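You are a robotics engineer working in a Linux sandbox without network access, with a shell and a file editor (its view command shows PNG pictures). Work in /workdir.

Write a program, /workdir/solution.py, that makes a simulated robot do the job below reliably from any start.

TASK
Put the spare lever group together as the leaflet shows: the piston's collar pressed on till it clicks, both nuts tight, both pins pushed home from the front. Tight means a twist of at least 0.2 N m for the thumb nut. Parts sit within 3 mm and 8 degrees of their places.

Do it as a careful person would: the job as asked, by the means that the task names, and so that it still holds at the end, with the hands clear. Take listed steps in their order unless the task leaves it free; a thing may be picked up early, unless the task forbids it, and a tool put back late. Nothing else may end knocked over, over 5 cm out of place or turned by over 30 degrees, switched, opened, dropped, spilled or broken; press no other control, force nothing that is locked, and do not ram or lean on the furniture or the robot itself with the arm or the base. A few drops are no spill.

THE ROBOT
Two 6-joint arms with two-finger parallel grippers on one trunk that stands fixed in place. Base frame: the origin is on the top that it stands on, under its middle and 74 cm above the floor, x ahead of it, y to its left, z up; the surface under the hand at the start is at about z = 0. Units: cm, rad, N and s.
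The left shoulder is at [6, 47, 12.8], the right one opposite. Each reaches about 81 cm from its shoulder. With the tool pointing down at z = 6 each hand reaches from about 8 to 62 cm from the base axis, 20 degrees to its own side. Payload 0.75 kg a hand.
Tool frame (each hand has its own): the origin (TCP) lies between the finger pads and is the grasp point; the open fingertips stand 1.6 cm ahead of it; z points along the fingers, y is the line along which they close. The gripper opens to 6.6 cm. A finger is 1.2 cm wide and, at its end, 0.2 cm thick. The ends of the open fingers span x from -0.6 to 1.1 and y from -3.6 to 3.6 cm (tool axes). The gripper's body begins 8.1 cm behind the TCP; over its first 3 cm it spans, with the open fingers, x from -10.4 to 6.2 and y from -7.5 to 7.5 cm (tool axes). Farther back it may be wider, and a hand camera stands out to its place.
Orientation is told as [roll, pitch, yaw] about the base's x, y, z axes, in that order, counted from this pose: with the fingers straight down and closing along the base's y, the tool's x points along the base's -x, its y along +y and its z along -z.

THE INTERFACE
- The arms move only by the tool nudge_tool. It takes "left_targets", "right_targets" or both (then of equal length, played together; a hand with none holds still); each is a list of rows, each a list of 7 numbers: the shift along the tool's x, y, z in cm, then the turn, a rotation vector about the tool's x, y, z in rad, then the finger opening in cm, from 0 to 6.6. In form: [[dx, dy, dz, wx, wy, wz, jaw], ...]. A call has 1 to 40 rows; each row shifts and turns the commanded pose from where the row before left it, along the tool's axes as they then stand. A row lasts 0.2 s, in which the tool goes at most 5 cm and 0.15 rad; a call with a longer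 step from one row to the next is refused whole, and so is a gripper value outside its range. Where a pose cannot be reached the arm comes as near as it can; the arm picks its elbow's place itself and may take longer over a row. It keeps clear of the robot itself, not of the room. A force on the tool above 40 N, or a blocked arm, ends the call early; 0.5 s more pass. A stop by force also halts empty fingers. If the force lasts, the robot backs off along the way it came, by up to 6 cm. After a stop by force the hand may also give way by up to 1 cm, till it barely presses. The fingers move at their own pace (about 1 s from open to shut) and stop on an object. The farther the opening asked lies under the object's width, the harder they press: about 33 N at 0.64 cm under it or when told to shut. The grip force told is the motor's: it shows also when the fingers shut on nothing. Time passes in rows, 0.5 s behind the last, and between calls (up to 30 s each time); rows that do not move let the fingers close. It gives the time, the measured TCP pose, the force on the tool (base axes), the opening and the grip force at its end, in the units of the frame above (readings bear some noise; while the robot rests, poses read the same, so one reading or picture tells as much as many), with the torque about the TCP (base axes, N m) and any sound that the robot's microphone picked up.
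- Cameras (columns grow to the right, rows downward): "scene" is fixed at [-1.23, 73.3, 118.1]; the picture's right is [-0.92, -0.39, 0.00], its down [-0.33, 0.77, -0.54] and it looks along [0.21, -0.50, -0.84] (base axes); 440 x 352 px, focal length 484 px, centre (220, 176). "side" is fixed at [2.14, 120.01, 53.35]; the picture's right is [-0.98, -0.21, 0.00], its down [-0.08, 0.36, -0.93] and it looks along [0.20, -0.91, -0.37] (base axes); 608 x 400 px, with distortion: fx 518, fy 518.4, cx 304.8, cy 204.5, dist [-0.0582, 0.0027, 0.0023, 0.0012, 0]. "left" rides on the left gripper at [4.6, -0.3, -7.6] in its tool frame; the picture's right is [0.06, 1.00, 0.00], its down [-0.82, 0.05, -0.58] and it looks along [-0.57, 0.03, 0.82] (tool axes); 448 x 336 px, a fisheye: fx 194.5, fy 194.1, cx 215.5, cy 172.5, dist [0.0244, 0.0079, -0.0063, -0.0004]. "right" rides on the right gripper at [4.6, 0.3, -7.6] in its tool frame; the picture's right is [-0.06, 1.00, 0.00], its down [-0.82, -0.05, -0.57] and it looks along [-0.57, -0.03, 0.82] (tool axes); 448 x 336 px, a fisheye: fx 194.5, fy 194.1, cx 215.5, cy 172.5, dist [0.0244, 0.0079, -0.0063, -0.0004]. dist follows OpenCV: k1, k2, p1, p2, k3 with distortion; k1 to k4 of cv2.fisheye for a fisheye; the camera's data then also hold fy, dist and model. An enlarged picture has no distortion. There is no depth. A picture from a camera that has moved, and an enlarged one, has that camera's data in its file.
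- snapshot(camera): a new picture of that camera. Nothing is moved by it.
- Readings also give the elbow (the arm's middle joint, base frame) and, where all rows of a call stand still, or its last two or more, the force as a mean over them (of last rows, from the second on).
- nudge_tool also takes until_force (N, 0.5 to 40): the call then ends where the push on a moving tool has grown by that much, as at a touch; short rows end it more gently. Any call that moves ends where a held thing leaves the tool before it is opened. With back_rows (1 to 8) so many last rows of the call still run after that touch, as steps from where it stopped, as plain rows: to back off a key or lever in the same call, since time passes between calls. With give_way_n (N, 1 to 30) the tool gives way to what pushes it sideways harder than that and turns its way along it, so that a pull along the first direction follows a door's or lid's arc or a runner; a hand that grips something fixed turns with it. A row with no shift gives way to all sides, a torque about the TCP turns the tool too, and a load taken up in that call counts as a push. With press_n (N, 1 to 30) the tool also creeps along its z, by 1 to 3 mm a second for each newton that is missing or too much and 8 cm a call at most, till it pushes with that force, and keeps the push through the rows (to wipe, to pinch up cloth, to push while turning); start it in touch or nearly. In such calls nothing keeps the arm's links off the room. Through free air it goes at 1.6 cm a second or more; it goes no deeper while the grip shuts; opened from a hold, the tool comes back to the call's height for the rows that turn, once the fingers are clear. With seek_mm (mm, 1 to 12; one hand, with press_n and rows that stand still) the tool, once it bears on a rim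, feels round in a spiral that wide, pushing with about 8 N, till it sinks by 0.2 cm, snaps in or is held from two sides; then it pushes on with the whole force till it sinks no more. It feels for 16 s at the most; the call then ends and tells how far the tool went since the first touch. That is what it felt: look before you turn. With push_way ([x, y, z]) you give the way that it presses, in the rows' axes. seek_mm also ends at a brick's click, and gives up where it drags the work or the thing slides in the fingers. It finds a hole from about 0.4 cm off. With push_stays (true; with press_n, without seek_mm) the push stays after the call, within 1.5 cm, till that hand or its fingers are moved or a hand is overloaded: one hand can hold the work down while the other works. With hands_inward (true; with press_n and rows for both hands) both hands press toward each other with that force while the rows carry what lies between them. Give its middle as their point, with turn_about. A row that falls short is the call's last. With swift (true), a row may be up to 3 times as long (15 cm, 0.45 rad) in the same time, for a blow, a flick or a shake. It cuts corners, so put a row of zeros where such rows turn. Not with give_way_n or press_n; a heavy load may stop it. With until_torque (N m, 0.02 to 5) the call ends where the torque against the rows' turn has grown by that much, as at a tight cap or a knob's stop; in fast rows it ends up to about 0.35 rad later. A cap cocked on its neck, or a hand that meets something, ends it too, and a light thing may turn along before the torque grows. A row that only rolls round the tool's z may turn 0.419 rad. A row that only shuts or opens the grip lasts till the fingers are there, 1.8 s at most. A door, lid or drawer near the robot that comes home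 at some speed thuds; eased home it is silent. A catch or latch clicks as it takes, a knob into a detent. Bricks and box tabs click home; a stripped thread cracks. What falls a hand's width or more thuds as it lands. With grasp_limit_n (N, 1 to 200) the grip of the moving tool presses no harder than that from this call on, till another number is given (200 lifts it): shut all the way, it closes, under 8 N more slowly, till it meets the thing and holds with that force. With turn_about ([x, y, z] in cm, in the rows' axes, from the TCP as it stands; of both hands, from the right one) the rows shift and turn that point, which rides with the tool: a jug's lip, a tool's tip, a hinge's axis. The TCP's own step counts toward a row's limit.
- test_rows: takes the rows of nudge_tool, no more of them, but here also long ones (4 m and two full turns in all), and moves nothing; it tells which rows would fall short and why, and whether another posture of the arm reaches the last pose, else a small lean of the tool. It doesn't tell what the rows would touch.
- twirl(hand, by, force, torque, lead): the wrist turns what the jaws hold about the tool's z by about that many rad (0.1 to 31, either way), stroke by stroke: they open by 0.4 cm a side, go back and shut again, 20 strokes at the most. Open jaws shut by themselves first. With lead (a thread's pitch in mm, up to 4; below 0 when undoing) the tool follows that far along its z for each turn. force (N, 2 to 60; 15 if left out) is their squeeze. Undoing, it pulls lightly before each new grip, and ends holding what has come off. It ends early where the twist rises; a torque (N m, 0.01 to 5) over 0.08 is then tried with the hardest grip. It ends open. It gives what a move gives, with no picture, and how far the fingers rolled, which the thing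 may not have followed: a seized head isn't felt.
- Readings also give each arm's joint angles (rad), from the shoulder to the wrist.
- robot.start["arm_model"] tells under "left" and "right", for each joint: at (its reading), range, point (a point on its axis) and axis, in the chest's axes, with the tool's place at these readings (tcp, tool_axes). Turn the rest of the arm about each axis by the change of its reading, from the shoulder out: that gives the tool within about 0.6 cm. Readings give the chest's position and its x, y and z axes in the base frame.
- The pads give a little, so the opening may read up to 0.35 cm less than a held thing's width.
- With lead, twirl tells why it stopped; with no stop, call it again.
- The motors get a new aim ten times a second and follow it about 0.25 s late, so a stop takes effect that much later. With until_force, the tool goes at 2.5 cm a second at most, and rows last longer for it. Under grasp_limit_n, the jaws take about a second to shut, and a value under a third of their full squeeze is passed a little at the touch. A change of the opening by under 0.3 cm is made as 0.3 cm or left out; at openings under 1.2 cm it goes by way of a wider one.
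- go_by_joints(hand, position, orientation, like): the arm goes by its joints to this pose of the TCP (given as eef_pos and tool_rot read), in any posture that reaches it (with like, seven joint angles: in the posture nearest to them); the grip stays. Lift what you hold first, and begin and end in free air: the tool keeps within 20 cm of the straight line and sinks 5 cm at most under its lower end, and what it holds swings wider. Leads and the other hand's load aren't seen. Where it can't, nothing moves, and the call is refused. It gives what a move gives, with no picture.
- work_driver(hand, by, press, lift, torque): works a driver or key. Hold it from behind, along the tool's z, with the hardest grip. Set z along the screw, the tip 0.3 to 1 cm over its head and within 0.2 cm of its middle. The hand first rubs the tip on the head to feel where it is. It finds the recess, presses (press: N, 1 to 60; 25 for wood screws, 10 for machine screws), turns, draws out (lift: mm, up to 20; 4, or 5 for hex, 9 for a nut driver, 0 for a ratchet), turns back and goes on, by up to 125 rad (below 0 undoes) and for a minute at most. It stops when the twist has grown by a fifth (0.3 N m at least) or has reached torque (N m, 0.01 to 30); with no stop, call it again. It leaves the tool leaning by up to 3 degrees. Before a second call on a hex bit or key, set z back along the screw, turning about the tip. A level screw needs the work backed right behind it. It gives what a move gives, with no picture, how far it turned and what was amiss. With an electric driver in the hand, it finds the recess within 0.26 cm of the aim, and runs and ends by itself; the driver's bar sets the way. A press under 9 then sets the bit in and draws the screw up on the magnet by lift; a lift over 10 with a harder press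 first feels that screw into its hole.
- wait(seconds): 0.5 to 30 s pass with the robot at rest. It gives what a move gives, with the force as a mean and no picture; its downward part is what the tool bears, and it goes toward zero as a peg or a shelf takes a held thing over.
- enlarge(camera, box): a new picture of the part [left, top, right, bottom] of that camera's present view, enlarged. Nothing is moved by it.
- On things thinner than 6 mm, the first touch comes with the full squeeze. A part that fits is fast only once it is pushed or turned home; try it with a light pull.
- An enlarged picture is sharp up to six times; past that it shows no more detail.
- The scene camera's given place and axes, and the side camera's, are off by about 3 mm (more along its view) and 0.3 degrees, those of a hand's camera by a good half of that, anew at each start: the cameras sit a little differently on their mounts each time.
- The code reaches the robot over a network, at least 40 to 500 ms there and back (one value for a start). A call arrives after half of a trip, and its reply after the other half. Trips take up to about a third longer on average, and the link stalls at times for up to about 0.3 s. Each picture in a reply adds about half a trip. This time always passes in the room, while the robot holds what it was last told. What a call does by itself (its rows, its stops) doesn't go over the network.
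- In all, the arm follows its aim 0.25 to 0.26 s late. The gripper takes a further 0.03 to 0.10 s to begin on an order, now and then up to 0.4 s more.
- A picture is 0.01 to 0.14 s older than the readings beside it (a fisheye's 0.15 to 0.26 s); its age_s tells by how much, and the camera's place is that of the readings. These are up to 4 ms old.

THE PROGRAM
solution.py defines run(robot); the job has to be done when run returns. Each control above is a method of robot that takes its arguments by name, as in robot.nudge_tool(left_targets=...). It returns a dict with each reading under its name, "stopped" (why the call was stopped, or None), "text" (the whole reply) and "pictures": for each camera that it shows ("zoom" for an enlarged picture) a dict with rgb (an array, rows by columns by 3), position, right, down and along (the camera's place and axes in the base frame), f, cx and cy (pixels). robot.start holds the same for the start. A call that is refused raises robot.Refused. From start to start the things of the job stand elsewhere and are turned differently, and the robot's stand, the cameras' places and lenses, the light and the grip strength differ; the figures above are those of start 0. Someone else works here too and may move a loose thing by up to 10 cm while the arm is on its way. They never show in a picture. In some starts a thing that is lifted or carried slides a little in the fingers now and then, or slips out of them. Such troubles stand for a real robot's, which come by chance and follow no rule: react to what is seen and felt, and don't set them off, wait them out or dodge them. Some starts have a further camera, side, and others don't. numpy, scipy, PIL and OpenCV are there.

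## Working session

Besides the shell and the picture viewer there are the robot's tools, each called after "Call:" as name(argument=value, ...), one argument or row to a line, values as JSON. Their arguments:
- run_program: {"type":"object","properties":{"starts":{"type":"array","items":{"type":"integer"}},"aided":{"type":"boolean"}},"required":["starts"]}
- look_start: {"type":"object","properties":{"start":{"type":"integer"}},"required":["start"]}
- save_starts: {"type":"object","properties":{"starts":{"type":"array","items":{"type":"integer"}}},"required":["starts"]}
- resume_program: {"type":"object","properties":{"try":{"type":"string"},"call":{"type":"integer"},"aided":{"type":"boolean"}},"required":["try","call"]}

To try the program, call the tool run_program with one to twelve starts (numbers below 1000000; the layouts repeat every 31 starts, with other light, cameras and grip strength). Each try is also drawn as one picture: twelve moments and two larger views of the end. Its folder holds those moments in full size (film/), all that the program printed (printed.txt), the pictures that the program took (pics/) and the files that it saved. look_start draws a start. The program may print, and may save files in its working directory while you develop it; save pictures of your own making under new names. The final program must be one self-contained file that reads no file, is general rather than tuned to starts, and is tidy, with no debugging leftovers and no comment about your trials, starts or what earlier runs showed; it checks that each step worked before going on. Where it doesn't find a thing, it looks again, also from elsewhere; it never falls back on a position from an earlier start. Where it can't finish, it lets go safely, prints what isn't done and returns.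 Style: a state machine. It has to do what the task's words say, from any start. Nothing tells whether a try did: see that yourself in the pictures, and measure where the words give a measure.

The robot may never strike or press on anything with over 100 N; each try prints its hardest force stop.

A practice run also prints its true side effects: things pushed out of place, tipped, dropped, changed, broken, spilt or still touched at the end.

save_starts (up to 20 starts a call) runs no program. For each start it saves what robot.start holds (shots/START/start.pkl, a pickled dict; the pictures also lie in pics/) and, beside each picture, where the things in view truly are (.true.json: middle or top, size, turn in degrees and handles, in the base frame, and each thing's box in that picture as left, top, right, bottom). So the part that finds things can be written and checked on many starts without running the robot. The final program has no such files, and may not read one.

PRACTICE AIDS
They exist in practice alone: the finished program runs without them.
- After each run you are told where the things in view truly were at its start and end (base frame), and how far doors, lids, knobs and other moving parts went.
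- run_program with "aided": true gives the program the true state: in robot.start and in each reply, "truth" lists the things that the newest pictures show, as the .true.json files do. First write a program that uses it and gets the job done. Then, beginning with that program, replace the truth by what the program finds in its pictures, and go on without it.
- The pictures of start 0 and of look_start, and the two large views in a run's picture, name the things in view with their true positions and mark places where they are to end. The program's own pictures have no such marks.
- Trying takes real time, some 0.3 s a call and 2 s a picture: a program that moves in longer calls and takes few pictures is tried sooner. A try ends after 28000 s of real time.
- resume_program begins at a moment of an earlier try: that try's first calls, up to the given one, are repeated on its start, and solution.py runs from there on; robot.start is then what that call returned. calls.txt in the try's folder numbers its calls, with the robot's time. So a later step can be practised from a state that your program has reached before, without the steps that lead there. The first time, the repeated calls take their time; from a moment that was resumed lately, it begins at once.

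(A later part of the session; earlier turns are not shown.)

```bash
cd /workdir && ls src dev && wc -l src/*.py && cat dev/x7.py && cat dev/harness.py
```

```text
dev:
ab.py
ab2.py
ba0.py
base0.py
build.py
c1.py
c2.py
c3.py
c4.py
c5.py
cl.py
e2.py
e3.py
e4.py
e5.py
ed.py
em1.py
em2.py
expl.py
f1.py
fb.py
fin.py
fr1.py
fr2.py
fr3.py
fr4.py
fr5.py
fr6.py
fr7.py
fr8.py
g1.py
gridview.py
harness.py
kin0.py
lay.py
lg.sh
lint.py
lq.sh
lv.py
models_p.py
mont.py
n1.py
off.py
p1.py
pa.py
s1.py
s2.py
s3.py
s4.py
s5.py
s6.py
s7.py
s8.py
s9.py
sb.py
smoke.py
tb.py
tools.py
tr.py
x1.py
x2.py
x3.py
x4.py
x5.py
x6.py
x7.py

src:
a_geom.py
b_shapes.py
c_parts.py
d_vision.py
e_belief.py
f_arms.py
g_plan.py
h_moves.py
h_views.py
i_cell.py
i_find.py
j_hands.py
k_fit.py
l_job.py
   110 src/a_geom.py
   152 src/b_shapes.py
   225 src/c_parts.py
   195 src/d_vision.py
   132 src/e_belief.py
   213 src/f_arms.py
   225 src/g_plan.py
   132 src/h_moves.py
   165 src/h_views.py
   215 src/i_cell.py
   154 src/i_find.py
   251 src/j_hands.py
   280 src/k_fit.py
   187 src/l_job.py
  2636 total
_print=print
def print(*a):
    say('PRINT',*a); _print(f'[{G.n}]',' '.join(map(str,a)).replace('Trouble while trying to','T:')[:105])
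def state_traced(name):
    f=getattr(Job,name)
    @functools.wraps(f)
    def g(self):
        if name=='choose' and DEV.get('ck',1):
            k=sum(s.done for s in self.steps)
            if k!=getattr(G,'k',-1) and not self.cell.missing():
                G.k=k; self.state=self.choose; checkpoint(self,f'{k:02d}')
                if k>=DEV.get('stop',99): return None
        if name!='choose': say('STATE',name,'|',self.step.text,f'| real {time.time()-G.t0:.0f} cpu {time.process_time():.0f}')
        try: r=f(self)
        except Trouble:
            say('TRACE',' < '.join(f.name for f in traceback.extract_tb(sys.exc_info()[2])[::-1] if f.name not in('g','wrapped','w')))
            G.nt=getattr(G,'nt',0)+1
            if G.nt<5: checkpoint(self,f't{G.n}')
            raise
        if name=='fetch': say('PLAN',self.move.arm.name,f'cost {self.move.cost:.2f} grip {self.move.grip.cost:.2f}','home' if self.move.place is self.step.place else 'RELAY')
        return r
    setattr(Job,name,g)
for n in ('survey','draw_closer','choose','search','fetch','fit','check','fasten','recover','give_up','finish'): state_traced(n)
TRIES_A_STEP=DEV.get('tries',TRIES_A_STEP)
def run(robot):
    tap=Tap(robot)
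    try:
        if DEV.get('from_'):
            job=restore(DEV['from_'],tap); job.cell.robot=tap; G.last=robot.start; G.k=sum(s.done for s in job.steps)
        else: job=Job(tap)
        job.run()
    except Exception:
        say(traceback.format_exc()); _print(traceback.format_exc()[-600:])
    finish()
import pickle, time, os, sys, traceback, functools, builtins
from PIL import Image
np.set_printoptions(suppress=True,linewidth=200,precision=2)
class G: n=0; log=None; truth={}; t=0; depth=0; cpu=0; pics=0; t0=time.time(); last=None; calls=[]
def say(*a):
    if G.log is None: G.log=open('log.txt','w')
    builtins.print(f'{G.n:4d} {G.t:6.1f}',' '*G.depth,*a,file=G.log,flush=True)
NAMES={'spare group head':HEAD,'parts board':BOARD,'cylinder liner':LINER,'piston':PISTON,'piston seal':SEAL,'spacer ring':SPACER,'piston collar':COLLAR,'cylinder cover':COVER,'thumb nut':NUT,'hand lever':LEVER,'cross pin':PIN}
CENTRE={HEAD:(4,0,7.9),BOARD:(0,0,2.41),LINER:(0,0,3.2),PISTON:(0,0,6.4),SEAL:(0,0,.4),SPACER:(0,0,.4),COLLAR:(0,0,.8),COVER:(0,0,.5),NUT:(0,0,.8),LEVER:(5.42,0,0),PIN:(0,0,.45)}
def all_truths(robot):
    import glob,json
    T=truth_list(robot.start); c=[t['centre'] for t in T if t['name']=='spare group head']
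    for i in range(31):
        S=list({(t['name'],tuple(t['centre'])):t for f in glob.glob(f'/workdir/shots/{i}/pics/*.true.json') for t in json.load(open(f))['things']}.values())
        if c and any(t['centre']==c[0] for t in S): return S
    return T
def truth_list(r):
    t=r.get('truth')
    if isinstance(t,dict): t=t.get('things',[])
    return t or []
def true_pose(t):
    k=NAMES[t['name']]; M=flat(*t['centre'],math.radians(t['yaw']))
    if k is PIN: M=M@ALONG_Y
    return M@shift(*-np.array(CENTRE[k]))
def versus(thing):
    c=carry(thing.world(),CENTRE[thing.kind]); ts=[t for t in truth_list(G.last or {}) if NAMES.get(t['name']) is thing.kind]
    if not ts: return ''
    t=min(ts,key=lambda t:norm(c-t['centre']))
    return f"err {c-t['centre']} tilt {math.degrees(tilt_of(thing.world())):.1f}/{t['tilt']} yaw {math.degrees(yaw_of(thing.world())):.1f}/{t['yaw']}"
class Tap:
    def __init__(s,robot): s.r=robot; s.start=robot.start; s.Refused=robot.Refused
    def __getattr__(s,name):
        f=getattr(s.r,name)
        def call(**k):
            r=f(**k); G.n+=1; G.t=r.get('t',G.t)
            if truth_list(r): G.last=r
            G.calls.append((G.n,name,k,{a:b for a,b in r.items() if a not in('pictures','text')}))
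            if name in('enlarge','snapshot'): return r
            h=k.get('hand') or ('left' if 'left_targets' in k else 'right')
            rows=k.get(h+'_targets',[]); o={a:b for a,b in k.items() if 'targets' not in a}
            extra=[l for l in r['text'].splitlines() if not l.startswith(('t:','left','right','chest','truth'))]
            if h+'_eef_pos' in r: say('.',name[:5],h[0],len(rows),o or '','pos',np.array(r[h+'_eef_pos']),'F',np.array(r[h+'_wrist_force']),'M',np.array(r[h+'_moment']),'w',r[h+'_width'],r[h+'_finger_force'],str(extra)[:400] if extra else '',[(t['centre'][2],t['tilt']) for t in truth_list(r) if t['name'] in DEV.get('watch',())] or '')
            else: say('.',name,r['text'][:400])
            if name not in ('nudge_tool','wait'): say('   ',{a:b for a,b in r.items() if not a.startswith(('left','right','chest','truth','text','pictures'))})
            return r
        return call
    def __reduce__(s): return (str,('robot',))
def draw(pic,body,pose,blockers,im=None,col=(0,255,255)):
    im=pic.rgb.copy() if im is None else im
    p,t=edge_samples(pic,body,pose,blockers,5,1500)
    if len(p):
        uv,n,_=project_edges(pic,pose,p,t); sure=match_edges(pic,uv,n,1.0)[2]
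        for (u,v),k in zip(uv,sure): cv2.circle(im,(int(round(u*16)),int(round(v*16))),10,col if k>0.4 else (255,0,255),-1,cv2.LINE_AA,4)
    return im
def short(a):
    if isinstance(a,(Arm,Camera,Kind)): return a.name
    if isinstance(a,View): return a.camera.name
    if isinstance(a,Thing): return a.kind.name
    if isinstance(a,(float,np.floating)): return f'{a:.2f}'
    if isinstance(a,(int,str,bool)): return str(a)
    return '_'
def traced(cls,*names):
    for name in names:
        if not hasattr(cls,name): continue
        def make(f,name):
            @functools.wraps(f)
            def g(self,*a,**k):
                say(name+'('+','.join(map(short,a))+')'); G.depth+=1
                try: r=f(self,*a,**k)
                finally: G.depth-=1
                if isinstance(r,(float,bool,str)): say(' ->',short(r))
                return r
            return g
        setattr(cls,name,make(getattr(cls,name),name))
_locate=locate
def locate(*a,**k):
    G.fit=_locate(*a,**k); return G.fit
_measure=Cell.measure
def measure(self,pic,cam,thing,*a,**k):
    t0=time.process_time(); before=thing.world(); rel=self.belief.expect(cam,thing,thing.kind.radius); bl=self.blockers(cam,thing); G.fit=None
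    fit=_measure(self,pic,cam,thing,*a,**k); f=fit or G.fit; sd=np.sqrt(np.diag(rel[1]))
    if f:
        off=gap(rel[0],f.pose)
        say('  see',thing.kind.name,'OK' if fit else 'REJECTED',f'score {f.score:.2f} n {f.count} chi {off@np.linalg.solve(rel[1],off):.1f} off',off[:3],np.degrees(off[3:]).round(1),f'sd {sd[:3].max():.2f}',versus(thing),f'cpu {time.process_time()-t0:.1f}')
    else: say('  see',thing.kind.name,'NONE')
    if DEV.get('draw',1):
        pic.over=draw(pic,thing.body(),f.pose if f else rel[0],bl,getattr(pic,'over',None),(0,255,255) if fit else (255,255,0))
        Image.fromarray(pic.over).save(f'v{G.n:04d}.jpg',quality=88)
    return fit
Cell.measure=measure
_settle=Cell.settle
def settle(self,arm,goal,point=PINCH,way=-UP,*a,**k):
    r=_settle(self,arm,goal,point,way,*a,**k); m=self.miss(arm,goal,point,way)
    say(f'  settled across {m[0]:.2f} along {m[1]:.2f} turn {math.degrees(m[2]):.1f} band',arm.friction); return r
Cell.settle=settle
traced(Cell,'travel','ease')
traced(Hands,'take','bring','let_go','park','withdraw')
def checkpoint(obj,name):
    import types; m=sys.modules.setdefault(__name__,types.ModuleType(__name__)); m.__dict__.update(globals())
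    pickle.dump((G.n,obj),open(f'ck_{name}.pkl','wb')); say('CHECKPOINT',name,G.n)
Kind.__reduce__=lambda k:(kind_named,(k.name,))
def kind_named(name): return next(k for k in NAMES.values() if k.name==name)
class Loader(pickle.Unpickler):
    def find_class(s,m,n): return globals()[n] if n in globals() and not m.startswith(('numpy','builtins')) else super().find_class(m,n)
def restore(path,tap):
    G.n,obj=Loader(open(path,'rb')).load(); return obj
def addat(cell,k,pose,cov,holder=None):
    t=cell.add(k); t.put(pose,cov,holder); return t
def aided_things(cell,truths):
    out={}
    for t in truths:
        k=NAMES.get(t['name'])
        if k and not any(norm(carry(x.world(),CENTRE[k])-t['centre'])<1 for x in out.get(k,[])):
            cov=spread(0.15,0.02,0.003,0.02 if k.symmetry else 0.001) if k is not PIN else spread(.1,.1,.02,.02)
            out.setdefault(k,[]).append(addat(cell,k,true_pose(t),cov))
    if BOARD not in out: out[BOARD]=[addat(cell,BOARD,out[COVER][0].pose@inv(ON_BOARD[0][1]),spread(.2,.02,.003,.02))]
    return out
class BoxClutter:
    def __init__(s,truths):
        S=[]
        for t in truths:
            if t['name'] in NAMES: continue
            M=flat(*t['centre'],math.radians(t['yaw'])); x,y,z=np.array(t['size'])/2
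            if 'leaflet' in t['name']: S.append(block(-x,x,-y+2,y,-z,z,at=M))
            else: S.append(block(-x,x,-y,y,-z,z,at=M))
        s.room=Room(S,table=False)
    def distance(s,p): return s.room.distance(p,10.)

_mf=Cell.measure_fingers
def measure_fingers(self,arm):
    G.fit=None; _mf(self,arm); f=G.fit
    say('  fingers',arm.name,f and f'score {f.score:.2f}','mount',arm.camera.pose[:3,3],'sd',np.sqrt(np.diag(self.belief.cov)[arm.camera.slot])[:3])
    if f and DEV.get('draw',1): Image.fromarray(draw(G.pic,finger_body(arm.width),f.pose,[])).save(f'v{G.n:04d}.jpg',quality=88)
Cell.measure_fingers=measure_fingers
_picture=Cell.picture
def picture(self,*a,**k):
    G.pic=_picture(self,*a,**k); return G.pic
Cell.picture=picture
def finish():
    pickle.dump(G.calls,open('calls.pkl','wb'))
    builtins.print('calls',G.n,'t',G.t,'real',round(time.time()-G.t0),'cpu',round(time.process_time()))

_rate=Finder.rate
def rate(self,view,kind,pose,taken):
    r=_rate(self,view,kind,pose,taken)
    if view.picture.f[0]>view.camera.lens.f[0]*1.2 or DEV.get('rates'): say('   rate',view.camera.name,kind.name,pose[:2,3],f'{r[0]:.2f} edges {G.fit.score if G.fit else 0:.2f}')
    return r
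Finder.rate=rate
traced(Finder,'spot','go_to_station','search','search_with')

traced(Hands,'sight','find_load','draw_out','retreat','check_load','approach')
traced(Fitter,'stand_over','push_down','push_pin','press_collar','press_cover','square_piston','start_nut','grasp_nut','run_down','tighten')
traced(Finder,'seen_at_haunt','sight_tongue','check_table')
traced(Cell,'shove')
```

```bash
cd /workdir && cat src/l_job.py src/j_hands.py
```

```text
# ---------------------------------------------------------------- the job

TRIES_A_STEP = 7
EASY_REACH = 59.7
SEATED_WITHIN = 0.3, math.radians(6)


class Step:
    """A step of the leaflet: a part to bring to its place, or an `action` on a part that is there."""

    def __init__(self, text, thing, place=None, guides=(), action=None):
        self.text, self.thing, self.place, self.guides, self.action = text, thing, place, list(guides), action
        self.done, self.troubles, self.relays, self.shunned = False, 0, 0, []


class Job:
    """The state machine: each state does its work and gives the next state."""

    def __init__(self, robot):
        self.cell = cell = Fitter(robot)
        head, board, liner, piston = (cell.add(kind) for kind in (HEAD, BOARD, LINER, PISTON))
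        low_seal, high_seal, collar, spacer, *nuts = (cell.add(kind) for kind in (SEAL, SEAL, COLLAR, SPACER, NUT, NUT))
        cover, lever, *pins = stocked = [cell.add(kind) for kind, _ in ON_BOARD]
        for thing, (kind, pose) in zip(stocked, ON_BOARD):
            berth = Place(board, pose, 2.9, axis=FRONT) if kind is PIN else None
            thing.put(pose, spread(0.06, 0.03, 0.006, 0.008), board, berth)
        self.head, self.piston, on_rod = head, piston, [head, piston]

        def seat(text, thing, guides, z, *way_in):
            return Step(text, thing, Place(head, shift(z=z), *way_in), guides)

        self.steps = [
            seat("put the liner in", liner, [head], 3.2, 6.5, 1.15, [5.92]),
            seat("put the piston in", piston, [head], 3.0, 7.2, 0.05, [6.6]),
            seat("put the first seal on", low_seal, on_rod, 3.8, 12.6, 5.75, [12.0, 5.8]),
            seat("put the spacer ring on", spacer, on_rod, 4.6, 11.8, 4.9, [11.2, 5.0]),
            seat("put the second seal on", high_seal, on_rod, 5.4, 11.0, 4.15, [10.4, 4.2]),
            seat("put the collar on", collar, on_rod, 6.2, 10.2, 4.4, [9.6, 7.8]),
            Step("press the collar till it clicks", collar, action=partial(cell.press_collar, collar, piston)),
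            seat("put the cover on", cover, on_rod, 9.6, 6.8, 1.85, [6.2, 1.92])]
        for nut, y in zip(nuts, (STUD_Y, -STUD_Y)):
            self.steps += [Step("start a thumb nut", nut, Place(head, shift(0, y, 11.3), 1.2, 0.7), [head]),
                           Step("run a thumb nut down", nut, action=partial(self.turn_nut, nut, cell.run_down))]
        self.steps += [Step("tighten a thumb nut", nut, action=partial(self.turn_nut, nut, cell.tighten))
                       for nut in reversed(nuts)]
        self.steps += [Step("turn the piston rod into line", piston, action=partial(cell.square_piston, piston)),
                       Step("put the lever on", lever, Place(head, shift(0.08, 0, PIVOT_Z), 2.6, 0.05, [1.8]), on_rod)]
        self.steps += [Step("put a pin in", pin, Place(lever, shift(x, -0.84, 0) @ ALONG_Y, 3.7, 0.08, [2.5], FRONT),
                            [lever, head]) for pin, x in zip(pins, (POST_X, 0.0))]
        self.steps += [Step("push a pin home", pin, action=partial(cell.push_pin, pin)) for pin in reversed(pins)]
        self.step, self.move, self.state = self.steps[0], None, self.survey

    def run(self):
        while self.state:
            try:
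                self.state = self.state()
            except (Trouble, self.cell.robot.Refused) as trouble:
                print(f"Trouble while trying to {self.step.text}: {trouble}")
                self.step.troubles += 1
                self.state = {self.give_up: self.finish, self.finish: None}.get(self.state, self.recover)
        undone = [step.text for step in self.steps if not step.done]
        print("Not done: " + "; ".join(undone) if undone else "The lever group is put together.")

    def survey(self):
        self.cell.survey()
        return self.draw_closer

    def draw_closer(self):
        if self.head.found and min(norm((self.head.pose[:3, 3] - arm.shoulder)[:2]) for arm in self.cell.arms) > EASY_REACH:
            self.cell.draw_closer(self.head)
        return self.choose

    def choose(self):
        cell = self.cell
        for step in self.steps:
            step.done &= step.thing.berth is not None
        if all(step.done for step in self.steps):
            return self.finish
        self.step = step = next(step for step in self.steps if not step.done)
        if max(step.troubles, step.relays) >= TRIES_A_STEP:
            return self.give_up
        if cell.missing():
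            return self.search
        if step.action:
            return self.fasten
        if step.thing.berth is step.place:
            return self.check
        return self.fit if isinstance(step.thing.holder, Arm) else self.fetch

    def search(self):
        self.cell.search()
        if self.cell.missing():
            raise Trouble("not found: " + ", ".join(thing.kind.name for thing in self.cell.missing()))
        return self.choose

    def fetch(self):
        cell, thing = self.cell, self.step.thing
        cell.reckon_with(thing.kind.kg)
        move = first_move(thing, self.step.place, cell.rooms(thing), self.step.shunned)
        if move is None:
            raise Trouble(f"no grip for the {thing.kind.name}")
        self.move = move
        cell.take(thing, move)
        return self.fit

    def fit(self):
        cell, step, arm, place = self.cell, self.step, self.move.arm, self.move.place
        home = place is step.place
        turn = cell.bring(arm, place, step.guides if home else [])
        if home and step.thing.kind is NUT:
            cell.start_nut(arm, place, turn)
        cell.let_go(arm, place, turn)
        if home:
            return self.check
        step.relays += 1
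        cell.sight(arm, step.thing)
        return self.choose

    def check(self):
        """See or feel that the part is in its place; if it is not, it is taken again from where it is."""
        cell, step, arm = self.cell, self.step, self.move.arm
        thing, kind = step.thing, step.thing.kind
        if kind is COVER:
            arm, height = cell.press_cover(thing, self.piston)
            step.done = abs(height) < 0.35
            if not step.done:
                thing.put(shift(z=height) @ thing.pose, spread(0.2, 0.3, 0.08, 0.06), thing.holder, thing.berth)
                cell.look(arm, [thing])
        elif kind is PIN:
            step.done = cell.gauge_pin(arm, thing) < 0.8
        elif kind in (SEAL, SPACER, COLLAR):
            step.done = True
        else:
            seat = thing.pose
            cell.belief.loosen(thing, spread(0.15 * (kind is LEVER), 0.3, 0.02, 0.02))
            if not cell.look(arm, [*step.guides[:1], thing])[-1]:
                cell.sight(arm, thing)
            off = gap(seat, thing.pose)
            thing.correct(np.r_[UP * max(0.0, -off[2]), 0, 0, 0])
            step.done = max(norm(off[:2]), off[2]) < SEATED_WITHIN[0] and norm(off[3:5]) < SEATED_WITHIN[1]
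        if not step.done:
            return self.take_again()
        return self.choose

    def take_again(self):
        print(f"The {self.step.thing.kind.name} is not in its place; taking it again.")
        self.step.troubles += 1
        return self.fetch if self.step.troubles < TRIES_A_STEP else self.give_up

    def fasten(self):
        self.step.action()
        self.step.done = True
        return self.choose

    def turn_nut(self, nut, how):
        strokes = self.cell.grasp_nut(nut)
        how(strokes)
        self.cell.withdraw(strokes.arm, [nut])

    def recover(self):
        """Get both hands into free air; a part that keeps giving trouble is set down and gripped anew."""
        cell = self.cell
        if self.step.troubles > TRIES_A_STEP + 2:
            return self.give_up
        if self.move and self.step.troubles > 1:
            self.step.shunned.append(self.move)
        for arm in cell.arms:
            cell.check_load(arm, self.move and self.move.place)
            cell.retreat(arm)
            thing = arm.held
            if thing and self.step.troubles % 2 == 0 and cell.set_down(arm):
                cell.sight(arm, thing)
        return self.survey if cell.clutter is Unsurveyed else self.choose

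    def give_up(self):
        for arm in self.cell.arms:
            if arm.held:
                self.cell.set_down(arm, anyhow=True)
        return self.finish

    def finish(self):
        for arm in self.cell.arms:
            self.cell.park(arm)


def run(robot):
    Job(robot).run()
# ---------------------------------------------------------------- taking, carrying and setting down

SOFT_GRIP_N = 4.0
LOAD_SAG = (0, 0.3, 0.25, 0, 0.15, 0)
HEAD_TOP = np.array([(x, y, z) for x, z in ((-5.6, 15.8), (3.5, 9.1), (-3.5, 9.1)) for y in (-1, 1)] + [
    (0, y, z) for y in (-5.8, 5.8) for z in (9.1, 11.5)])
LEADS = {PIN: (0, 0, 2.5), LEVER: (POST_X / 2, 0, -0.8)}  # the point of a part that goes in first
AIMS_ASIDE = 0.13 * np.array([(0, 0), (0, 0), (0, 1), (0, -1), (1, 0), (-1, 0)])  # of one try after the other at a gate


def slip(pose, slide, swing):
    """The covariance of a held part's pose if it slides between the fingers, and swings about the line between them."""
    lever = lever_to(pose[:3, 3], PINCH - 0.3 * UP)
    return lever @ np.diag([slide, slide / 6, slide, swing / 4, swing, swing / 4]) ** 2 @ lever.T


class Hands(Finder):
    """The cell with the skills that all parts need."""

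    def rooms(self, thing):
        return {arm: self.room(arm, [thing], alone=True) for arm in self.arms}

    def reckon_with(self, kg):
        for arm in self.arms:
            arm.payload = kg

    def look(self, arm, things, points=None, least=0.36):
        """Measure things in one picture from the hand; gives a fit or None for each."""
        if points is None:
            points = np.vstack([carry(t.world(), HEAD_TOP) if t.kind is HEAD else t.points() for t in things])
        picture = self.picture(arm.camera, points, 190 if things[0].kind is NUT else 90)
        return [self.measure(picture, arm.camera, thing, least) for thing in things]

    def sight(self, arm, thing):
        """Measure a thing that is about to be handled; if it is not near where it was, it is lost."""
        turn_shows = thing.kind.symmetry > 0 or not (thing.berth or stands_up(thing.world()))
        for across, least in ((0.1, 0.36), (1.0, 0.5)):
            self.belief.loosen(thing, spread(across, 0, 0, 0.1 * across * turn_shows))
            if self.look(arm, [thing], least=least)[0]:
                return
        thing.lose()
        raise Trouble(f"the {thing.kind.name} is not where it was")

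    def look_at_load(self, arm, guides=(), points=None):
        """See how the part lies in the fingers now; the first of the `guides` has to be seen too."""
        self.belief.loosen(arm.held, slip(arm.held.pose, 0.06, 0.015))
        fits = self.look(arm, [arm.held, *guides], points)
        if fits[0] is None and not self.find_load(arm):
            raise Trouble(f"the {arm.held.kind.name} is not seen in the hand")
        if guides and fits[1] is None and not self.is_hidden(arm.camera, guides[0]):
            self.sight(arm, guides[0])

    def find_load(self, arm):
        """Look for a held part that has slid or swung far in the fingers."""
        thing, camera = arm.held, arm.camera
        poses = [shift(*PINCH) @ frame(rot_y(a)) @ shift(*-PINCH) @ thing.pose for a in np.arange(-4, 5) * 0.17]
        picture = self.picture(camera, carry(arm.world(), np.vstack([carry(pose, thing.kind.points) for pose in poses])))
        axes, blockers = in_axes(camera.pose[:3, :3].T), self.blockers(camera, thing)
        fits = [locate(picture, thing.body(), inv(camera.pose) @ pose, axes @ slip(pose, 0.35, 0.07) @ axes.T, blockers, tries=2)
                for pose in poses]
        best = max((fit for fit in fits if fit and fit.count >= 20), key=lambda fit: fit.score, default=None)
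        if best is None or best.score < 0.42:
            return False
        pose = camera.pose @ best.pose
        thing.put(pose, slip(pose, 0.2, 0.05), arm)
        return self.look(arm, [thing])[0] is not None

    def approach(self, arm, goal):
        """Travel to a posture just above the parts, with the other arm out of the way."""
        self.park(self.other(arm))
        self.travel(arm, goal, self.check_table)

    def take(self, thing, move):
        """Come down on a part, looking at it twice, grip it and lift it into free air."""
        arm, grip, kind, berth = move.arm, move.grip, thing.kind, thing.berth
        room = self.room(arm, [thing], alone=True)

        def tool():
            return thing.world() @ move.take.turn @ grip.pose

        def back():
            return way_off(kind, thing.world(), grip, berth)

        self.set_jaw(arm, wide_for(grip))
        self.approach(arm, (way_out(arm, tool(), back(), arm.jaw, room, rise=4.0) or move.take.way)[-1])
        if thing.holder:
            self.sight(arm, thing.holder)
        self.sight(arm, thing)
        if kind is PISTON and not berth:
            self.sight_tongue(arm.camera, thing)
        self.settle(arm, shift(*back()) @ tool(), tolerance=0.3, slack=0.5, tries=2, speed=1.2)
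        self.sight(arm, thing)
        self.settle(arm, shift(*back()) @ tool(), way=-unit(back()), tolerance=0.12, slack=0.4)
        arm.lane = unit(back())
        if self.ease(arm, tool(), 0.9) > 0.35:
            raise Trouble(f"the fingers met something beside the {kind.name}")
        self.settle(arm, tool(), tolerance=0.16, slack=0.17, tries=2)
        out = back()
        self.play(arm, arm.rows_to_rest())
        self.set_jaw(arm, 0.0, grasp_limit_n=SOFT_GRIP_N if kind is SEAL or kind is PIN and berth else 200)
        if not -0.6 < arm.width - grip.width < 0.3:
            raise Trouble(f"the grip on the {kind.name} is {arm.width:.2f} cm wide")
        pose, thing.taken_from = inv(arm.world()) @ thing.world() @ move.take.turn, thing.whereabouts()
        pose[1, 3] = inv(grip.pose)[1, 3]
        thing.put(pose, slip(pose, 0.1, 0.03) + spread(0.04, 0.04, 0.012, 0.015), arm)
        arm.held, arm.grip_width = thing, max(arm.width, grip.width)
        arm.doubt_aim(LOAD_SAG)
        if kind is PIN and berth:
            self.draw_out(arm, berth, move.take.turn)
            out = arm.lane = UP
        way = way_out(arm, arm.world(), out, arm.width, room, self.load_of(arm))
        if way is None:
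            raise Trouble(f"no way to lift the {kind.name}")
        self.drive(arm, way[1:], 0.8)
        self.look_at_load(arm)

    def draw_out(self, arm, berth, turn):
        """Pull the lightly held pin from its hole bit by bit; if it binds and its holder follows, put it back."""
        pin, way, start = arm.held, berth.way(), arm.world()
        for pull in (1.0, 2.0, 3.3):
            self.ease(arm, shift(*way * pull + UP * 0.08) @ start, 0.55)
            self.belief.loosen(pin, slip(pin.pose, 0.1, 0.05))
            self.doubt_place(berth, 0.5)
            picture = self.picture(arm.camera, np.vstack([pin.points(), carry(berth.world(), CUBE * 3.5)]))
            holder_seen = self.measure(picture, arm.camera, berth.holder, 0.45)
            self.measure(picture, arm.camera, pin)
            if not holder_seen or (pin.world() - berth.world())[:3, 3] @ way < pull - 0.65:
                self.ease(arm, start, 0.55)
                self.doubt_place(berth, 0.5)
                self.let_go(arm, berth, turn)
                raise Trouble("the pin does not come out")
        self.play(arm, arm.rows_to_rest() + [STILL] * 3, grasp_limit_n=200)

    def bring(self, arm, place, guides=()):
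        """Carry the held part to the start of its way in, and through each gate; gives the turn that it has there."""
        thing, kind = arm.held, arm.held.kind
        stand, drop = stand_with_load(arm, place, self.room(arm, alone=True), 30.0)
        if stand is None:
            raise Trouble(f"the {kind.name} cannot be brought to its place in this grip")

        def tool(distance, aside=(0, 0)):
            return shift(*turn_onto(UP, place.way()) @ (*aside, 0)) @ place.world(distance) @ stand.turn @ inv(thing.pose)

        def lead():
            return carry(thing.pose, LEADS.get(kind, (0, 0, 0)))

        def reaches(goal, step, within):
            return self.miss(arm, goal, lead(), -place.way())[1] < 0.15 or self.ease(arm, goal, step, lead()) < within

        def passes(gate, end, aside):
            self.look_at_load(arm, guides)
            self.settle(arm, tool(gate + 0.35, aside), lead(), -place.way())
            if reaches(tool(max(gate - 0.65, end), aside), 1.2, 0.3) and reaches(tool(end, aside), 0.9, 0.5):
                return True
            self.ease(arm, tool(min(gate + 1.2, place.back)), 1.2, lead())
            self.belief.loosen(thing, slip(thing.pose, 0.1, 0.04))
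            self.doubt_place(place)
            return False

        self.approach(arm, stand.way[-1])
        self.doubt_place(place)
        self.look_at_load(arm, guides)
        self.settle(arm, tool(place.back), lead(), -place.way(), tolerance=0.25, slack=0.3, tries=2, speed=1.0)
        arm.lane = place.way()
        for gate, end in zip(place.gates, [gate + 0.6 for gate in place.gates[1:]] + [drop]):
            if not any(passes(gate, end, aside) for aside in AIMS_ASIDE):
                raise Trouble(f"the {kind.name} does not go in")
        if not place.gates:
            reaches(tool(drop), 0.8, 0.5)
        return stand.turn

    def doubt_place(self, place, slid=0.1):
        """What a place stands on may have slid a little."""
        base = place.holder
        while base and base.holder:
            base = base.holder
        if base:
            self.belief.loosen(base, spread(slid, 0, 0, 0.08 * slid))

    def let_go(self, arm, place, turn):
        """Open the fingers a little, and draw the hand back into free air."""
        thing = arm.held
        self.play(arm, arm.rows_to_rest())
        self.set_jaw(arm, loose_for(arm.grip_width), rows=3, grasp_limit_n=200)
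        arm.held = None
        self.reckon_with(0.0)
        arm.doubt_aim(LOAD_SAG)
        if place.holder:
            thing.put(place.pose @ turn, spread(0.05, 0.05, 0.005, 0.02), place.holder, place)
        else:
            thing.put(place.pose @ turn, spread(0.3, 0.02, 0.003, 0.05))
        self.withdraw(arm, [thing])

    def set_down(self, arm, anyhow=False):
        """Set the held part down on a free spot in its pose of rest, or `anyhow` as it hangs; tells whether it was."""
        thing, room = arm.held, self.room(arm, alone=True)
        with suppress(Trouble):
            self.look_at_load(arm)
        hanging = frame(DOWNWARD) @ thing.pose
        hanging[:3, 3] -= carry(hanging, thing.kind.points).min(0)
        for rest, limit in itertools.product([rest_of(thing.kind)] + [hanging] * anyhow, (2.0, 30.0)):
            for spot in free_spots(thing.kind, rest, room, thing.middle()[:2])[::7]:
                stand, drop = stand_with_load(arm, spot, room, limit)
                if stand:
                    self.approach(arm, stand.way[-1])
                    self.ease(arm, spot.world(drop) @ stand.turn @ inv(thing.pose), 0.9)
                    self.let_go(arm, spot, stand.turn)
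                    return True
        return False

    def withdraw(self, arm, near):
        """Back off the way the hand came till it is past the things that it is `near`, then go up into free air."""
        load, axis, room = self.load_of(arm), arm.lane, self.room(arm, near)
        ends = (carry(arm.world(), np.vstack([load, finger_points(arm.width)])) @ axis).min()
        past = max([0.5] + [(t.points() @ axis).max() - ends + 0.6 for t in near])
        past = past if axis[2] > 0.9 else min(past, 3.3)
        for distance in (past, 0.6 * past, 0.3 * past, 0.3):
            way = way_out(arm, arm.world(), axis * distance, arm.width, room, load, rise=2.0)
            if way:
                arm.lane = UP
                return self.drive(arm, way[1:], 1.0)
        raise Trouble(f"no way out for the {arm.name} hand")

    def retreat(self, arm):
        """Get the hand into free air from wherever it was stopped."""
        free = clearance(arm, arm.q, arm.width, self.room(arm), self.load_of(arm)) > FREE_AIR - 0.5
        if free and lowest(arm, arm.q, NO_LOAD) > 8 and (arm.held or arm.jaw > 0):
            return
        if not arm.held and arm.jaw < JAW_MAX:
            self.set_jaw(arm, arm.width + 0.8, rows=3, grasp_limit_n=200)
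        hand = carry(arm.world(), np.vstack([self.load_of(arm), finger_points(arm.width)]))
        near = [t for t in self.things if t.placed and t is not arm.held
                and Room(t.solids(), table=False).distance(hand).min() < 0.6]
        try:
            self.withdraw(arm, near)
        except Trouble:
            self.play(arm, [[*map(float, arm.world()[2, :3]), 0.0, 0.0, 0.0]] * 6)
            arm.forget_aim()
            arm.lane = UP

    def check_load(self, arm, place):
        """If the fingers have shut, the part has gone on into the `place` that it was entering, or else it is lost."""
        thing = arm.held
        if not thing or self.attempt(arm, [STILL] * 3) or arm.width > arm.grip_width - (1.5 if thing.kind is SEAL else 0.5):
            return
        arm.held, M, rest = None, thing.world(), rest_of(thing.kind)
        below = flat(M[0, 3], M[1, 3], 0, yaw_of(M @ inv(rest))) @ rest
        thing.put(place.pose, spread(0.05, 0.05, 0.005, 0.02), place.holder, place if place.holder else None)
        if not place.has_entered(M):
            over_place = norm((M - place.world())[:2, 3]) < 1.5
            thing.lose([thing.taken_from, (below, None, None)] + [thing.whereabouts()] * int(over_place))
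```

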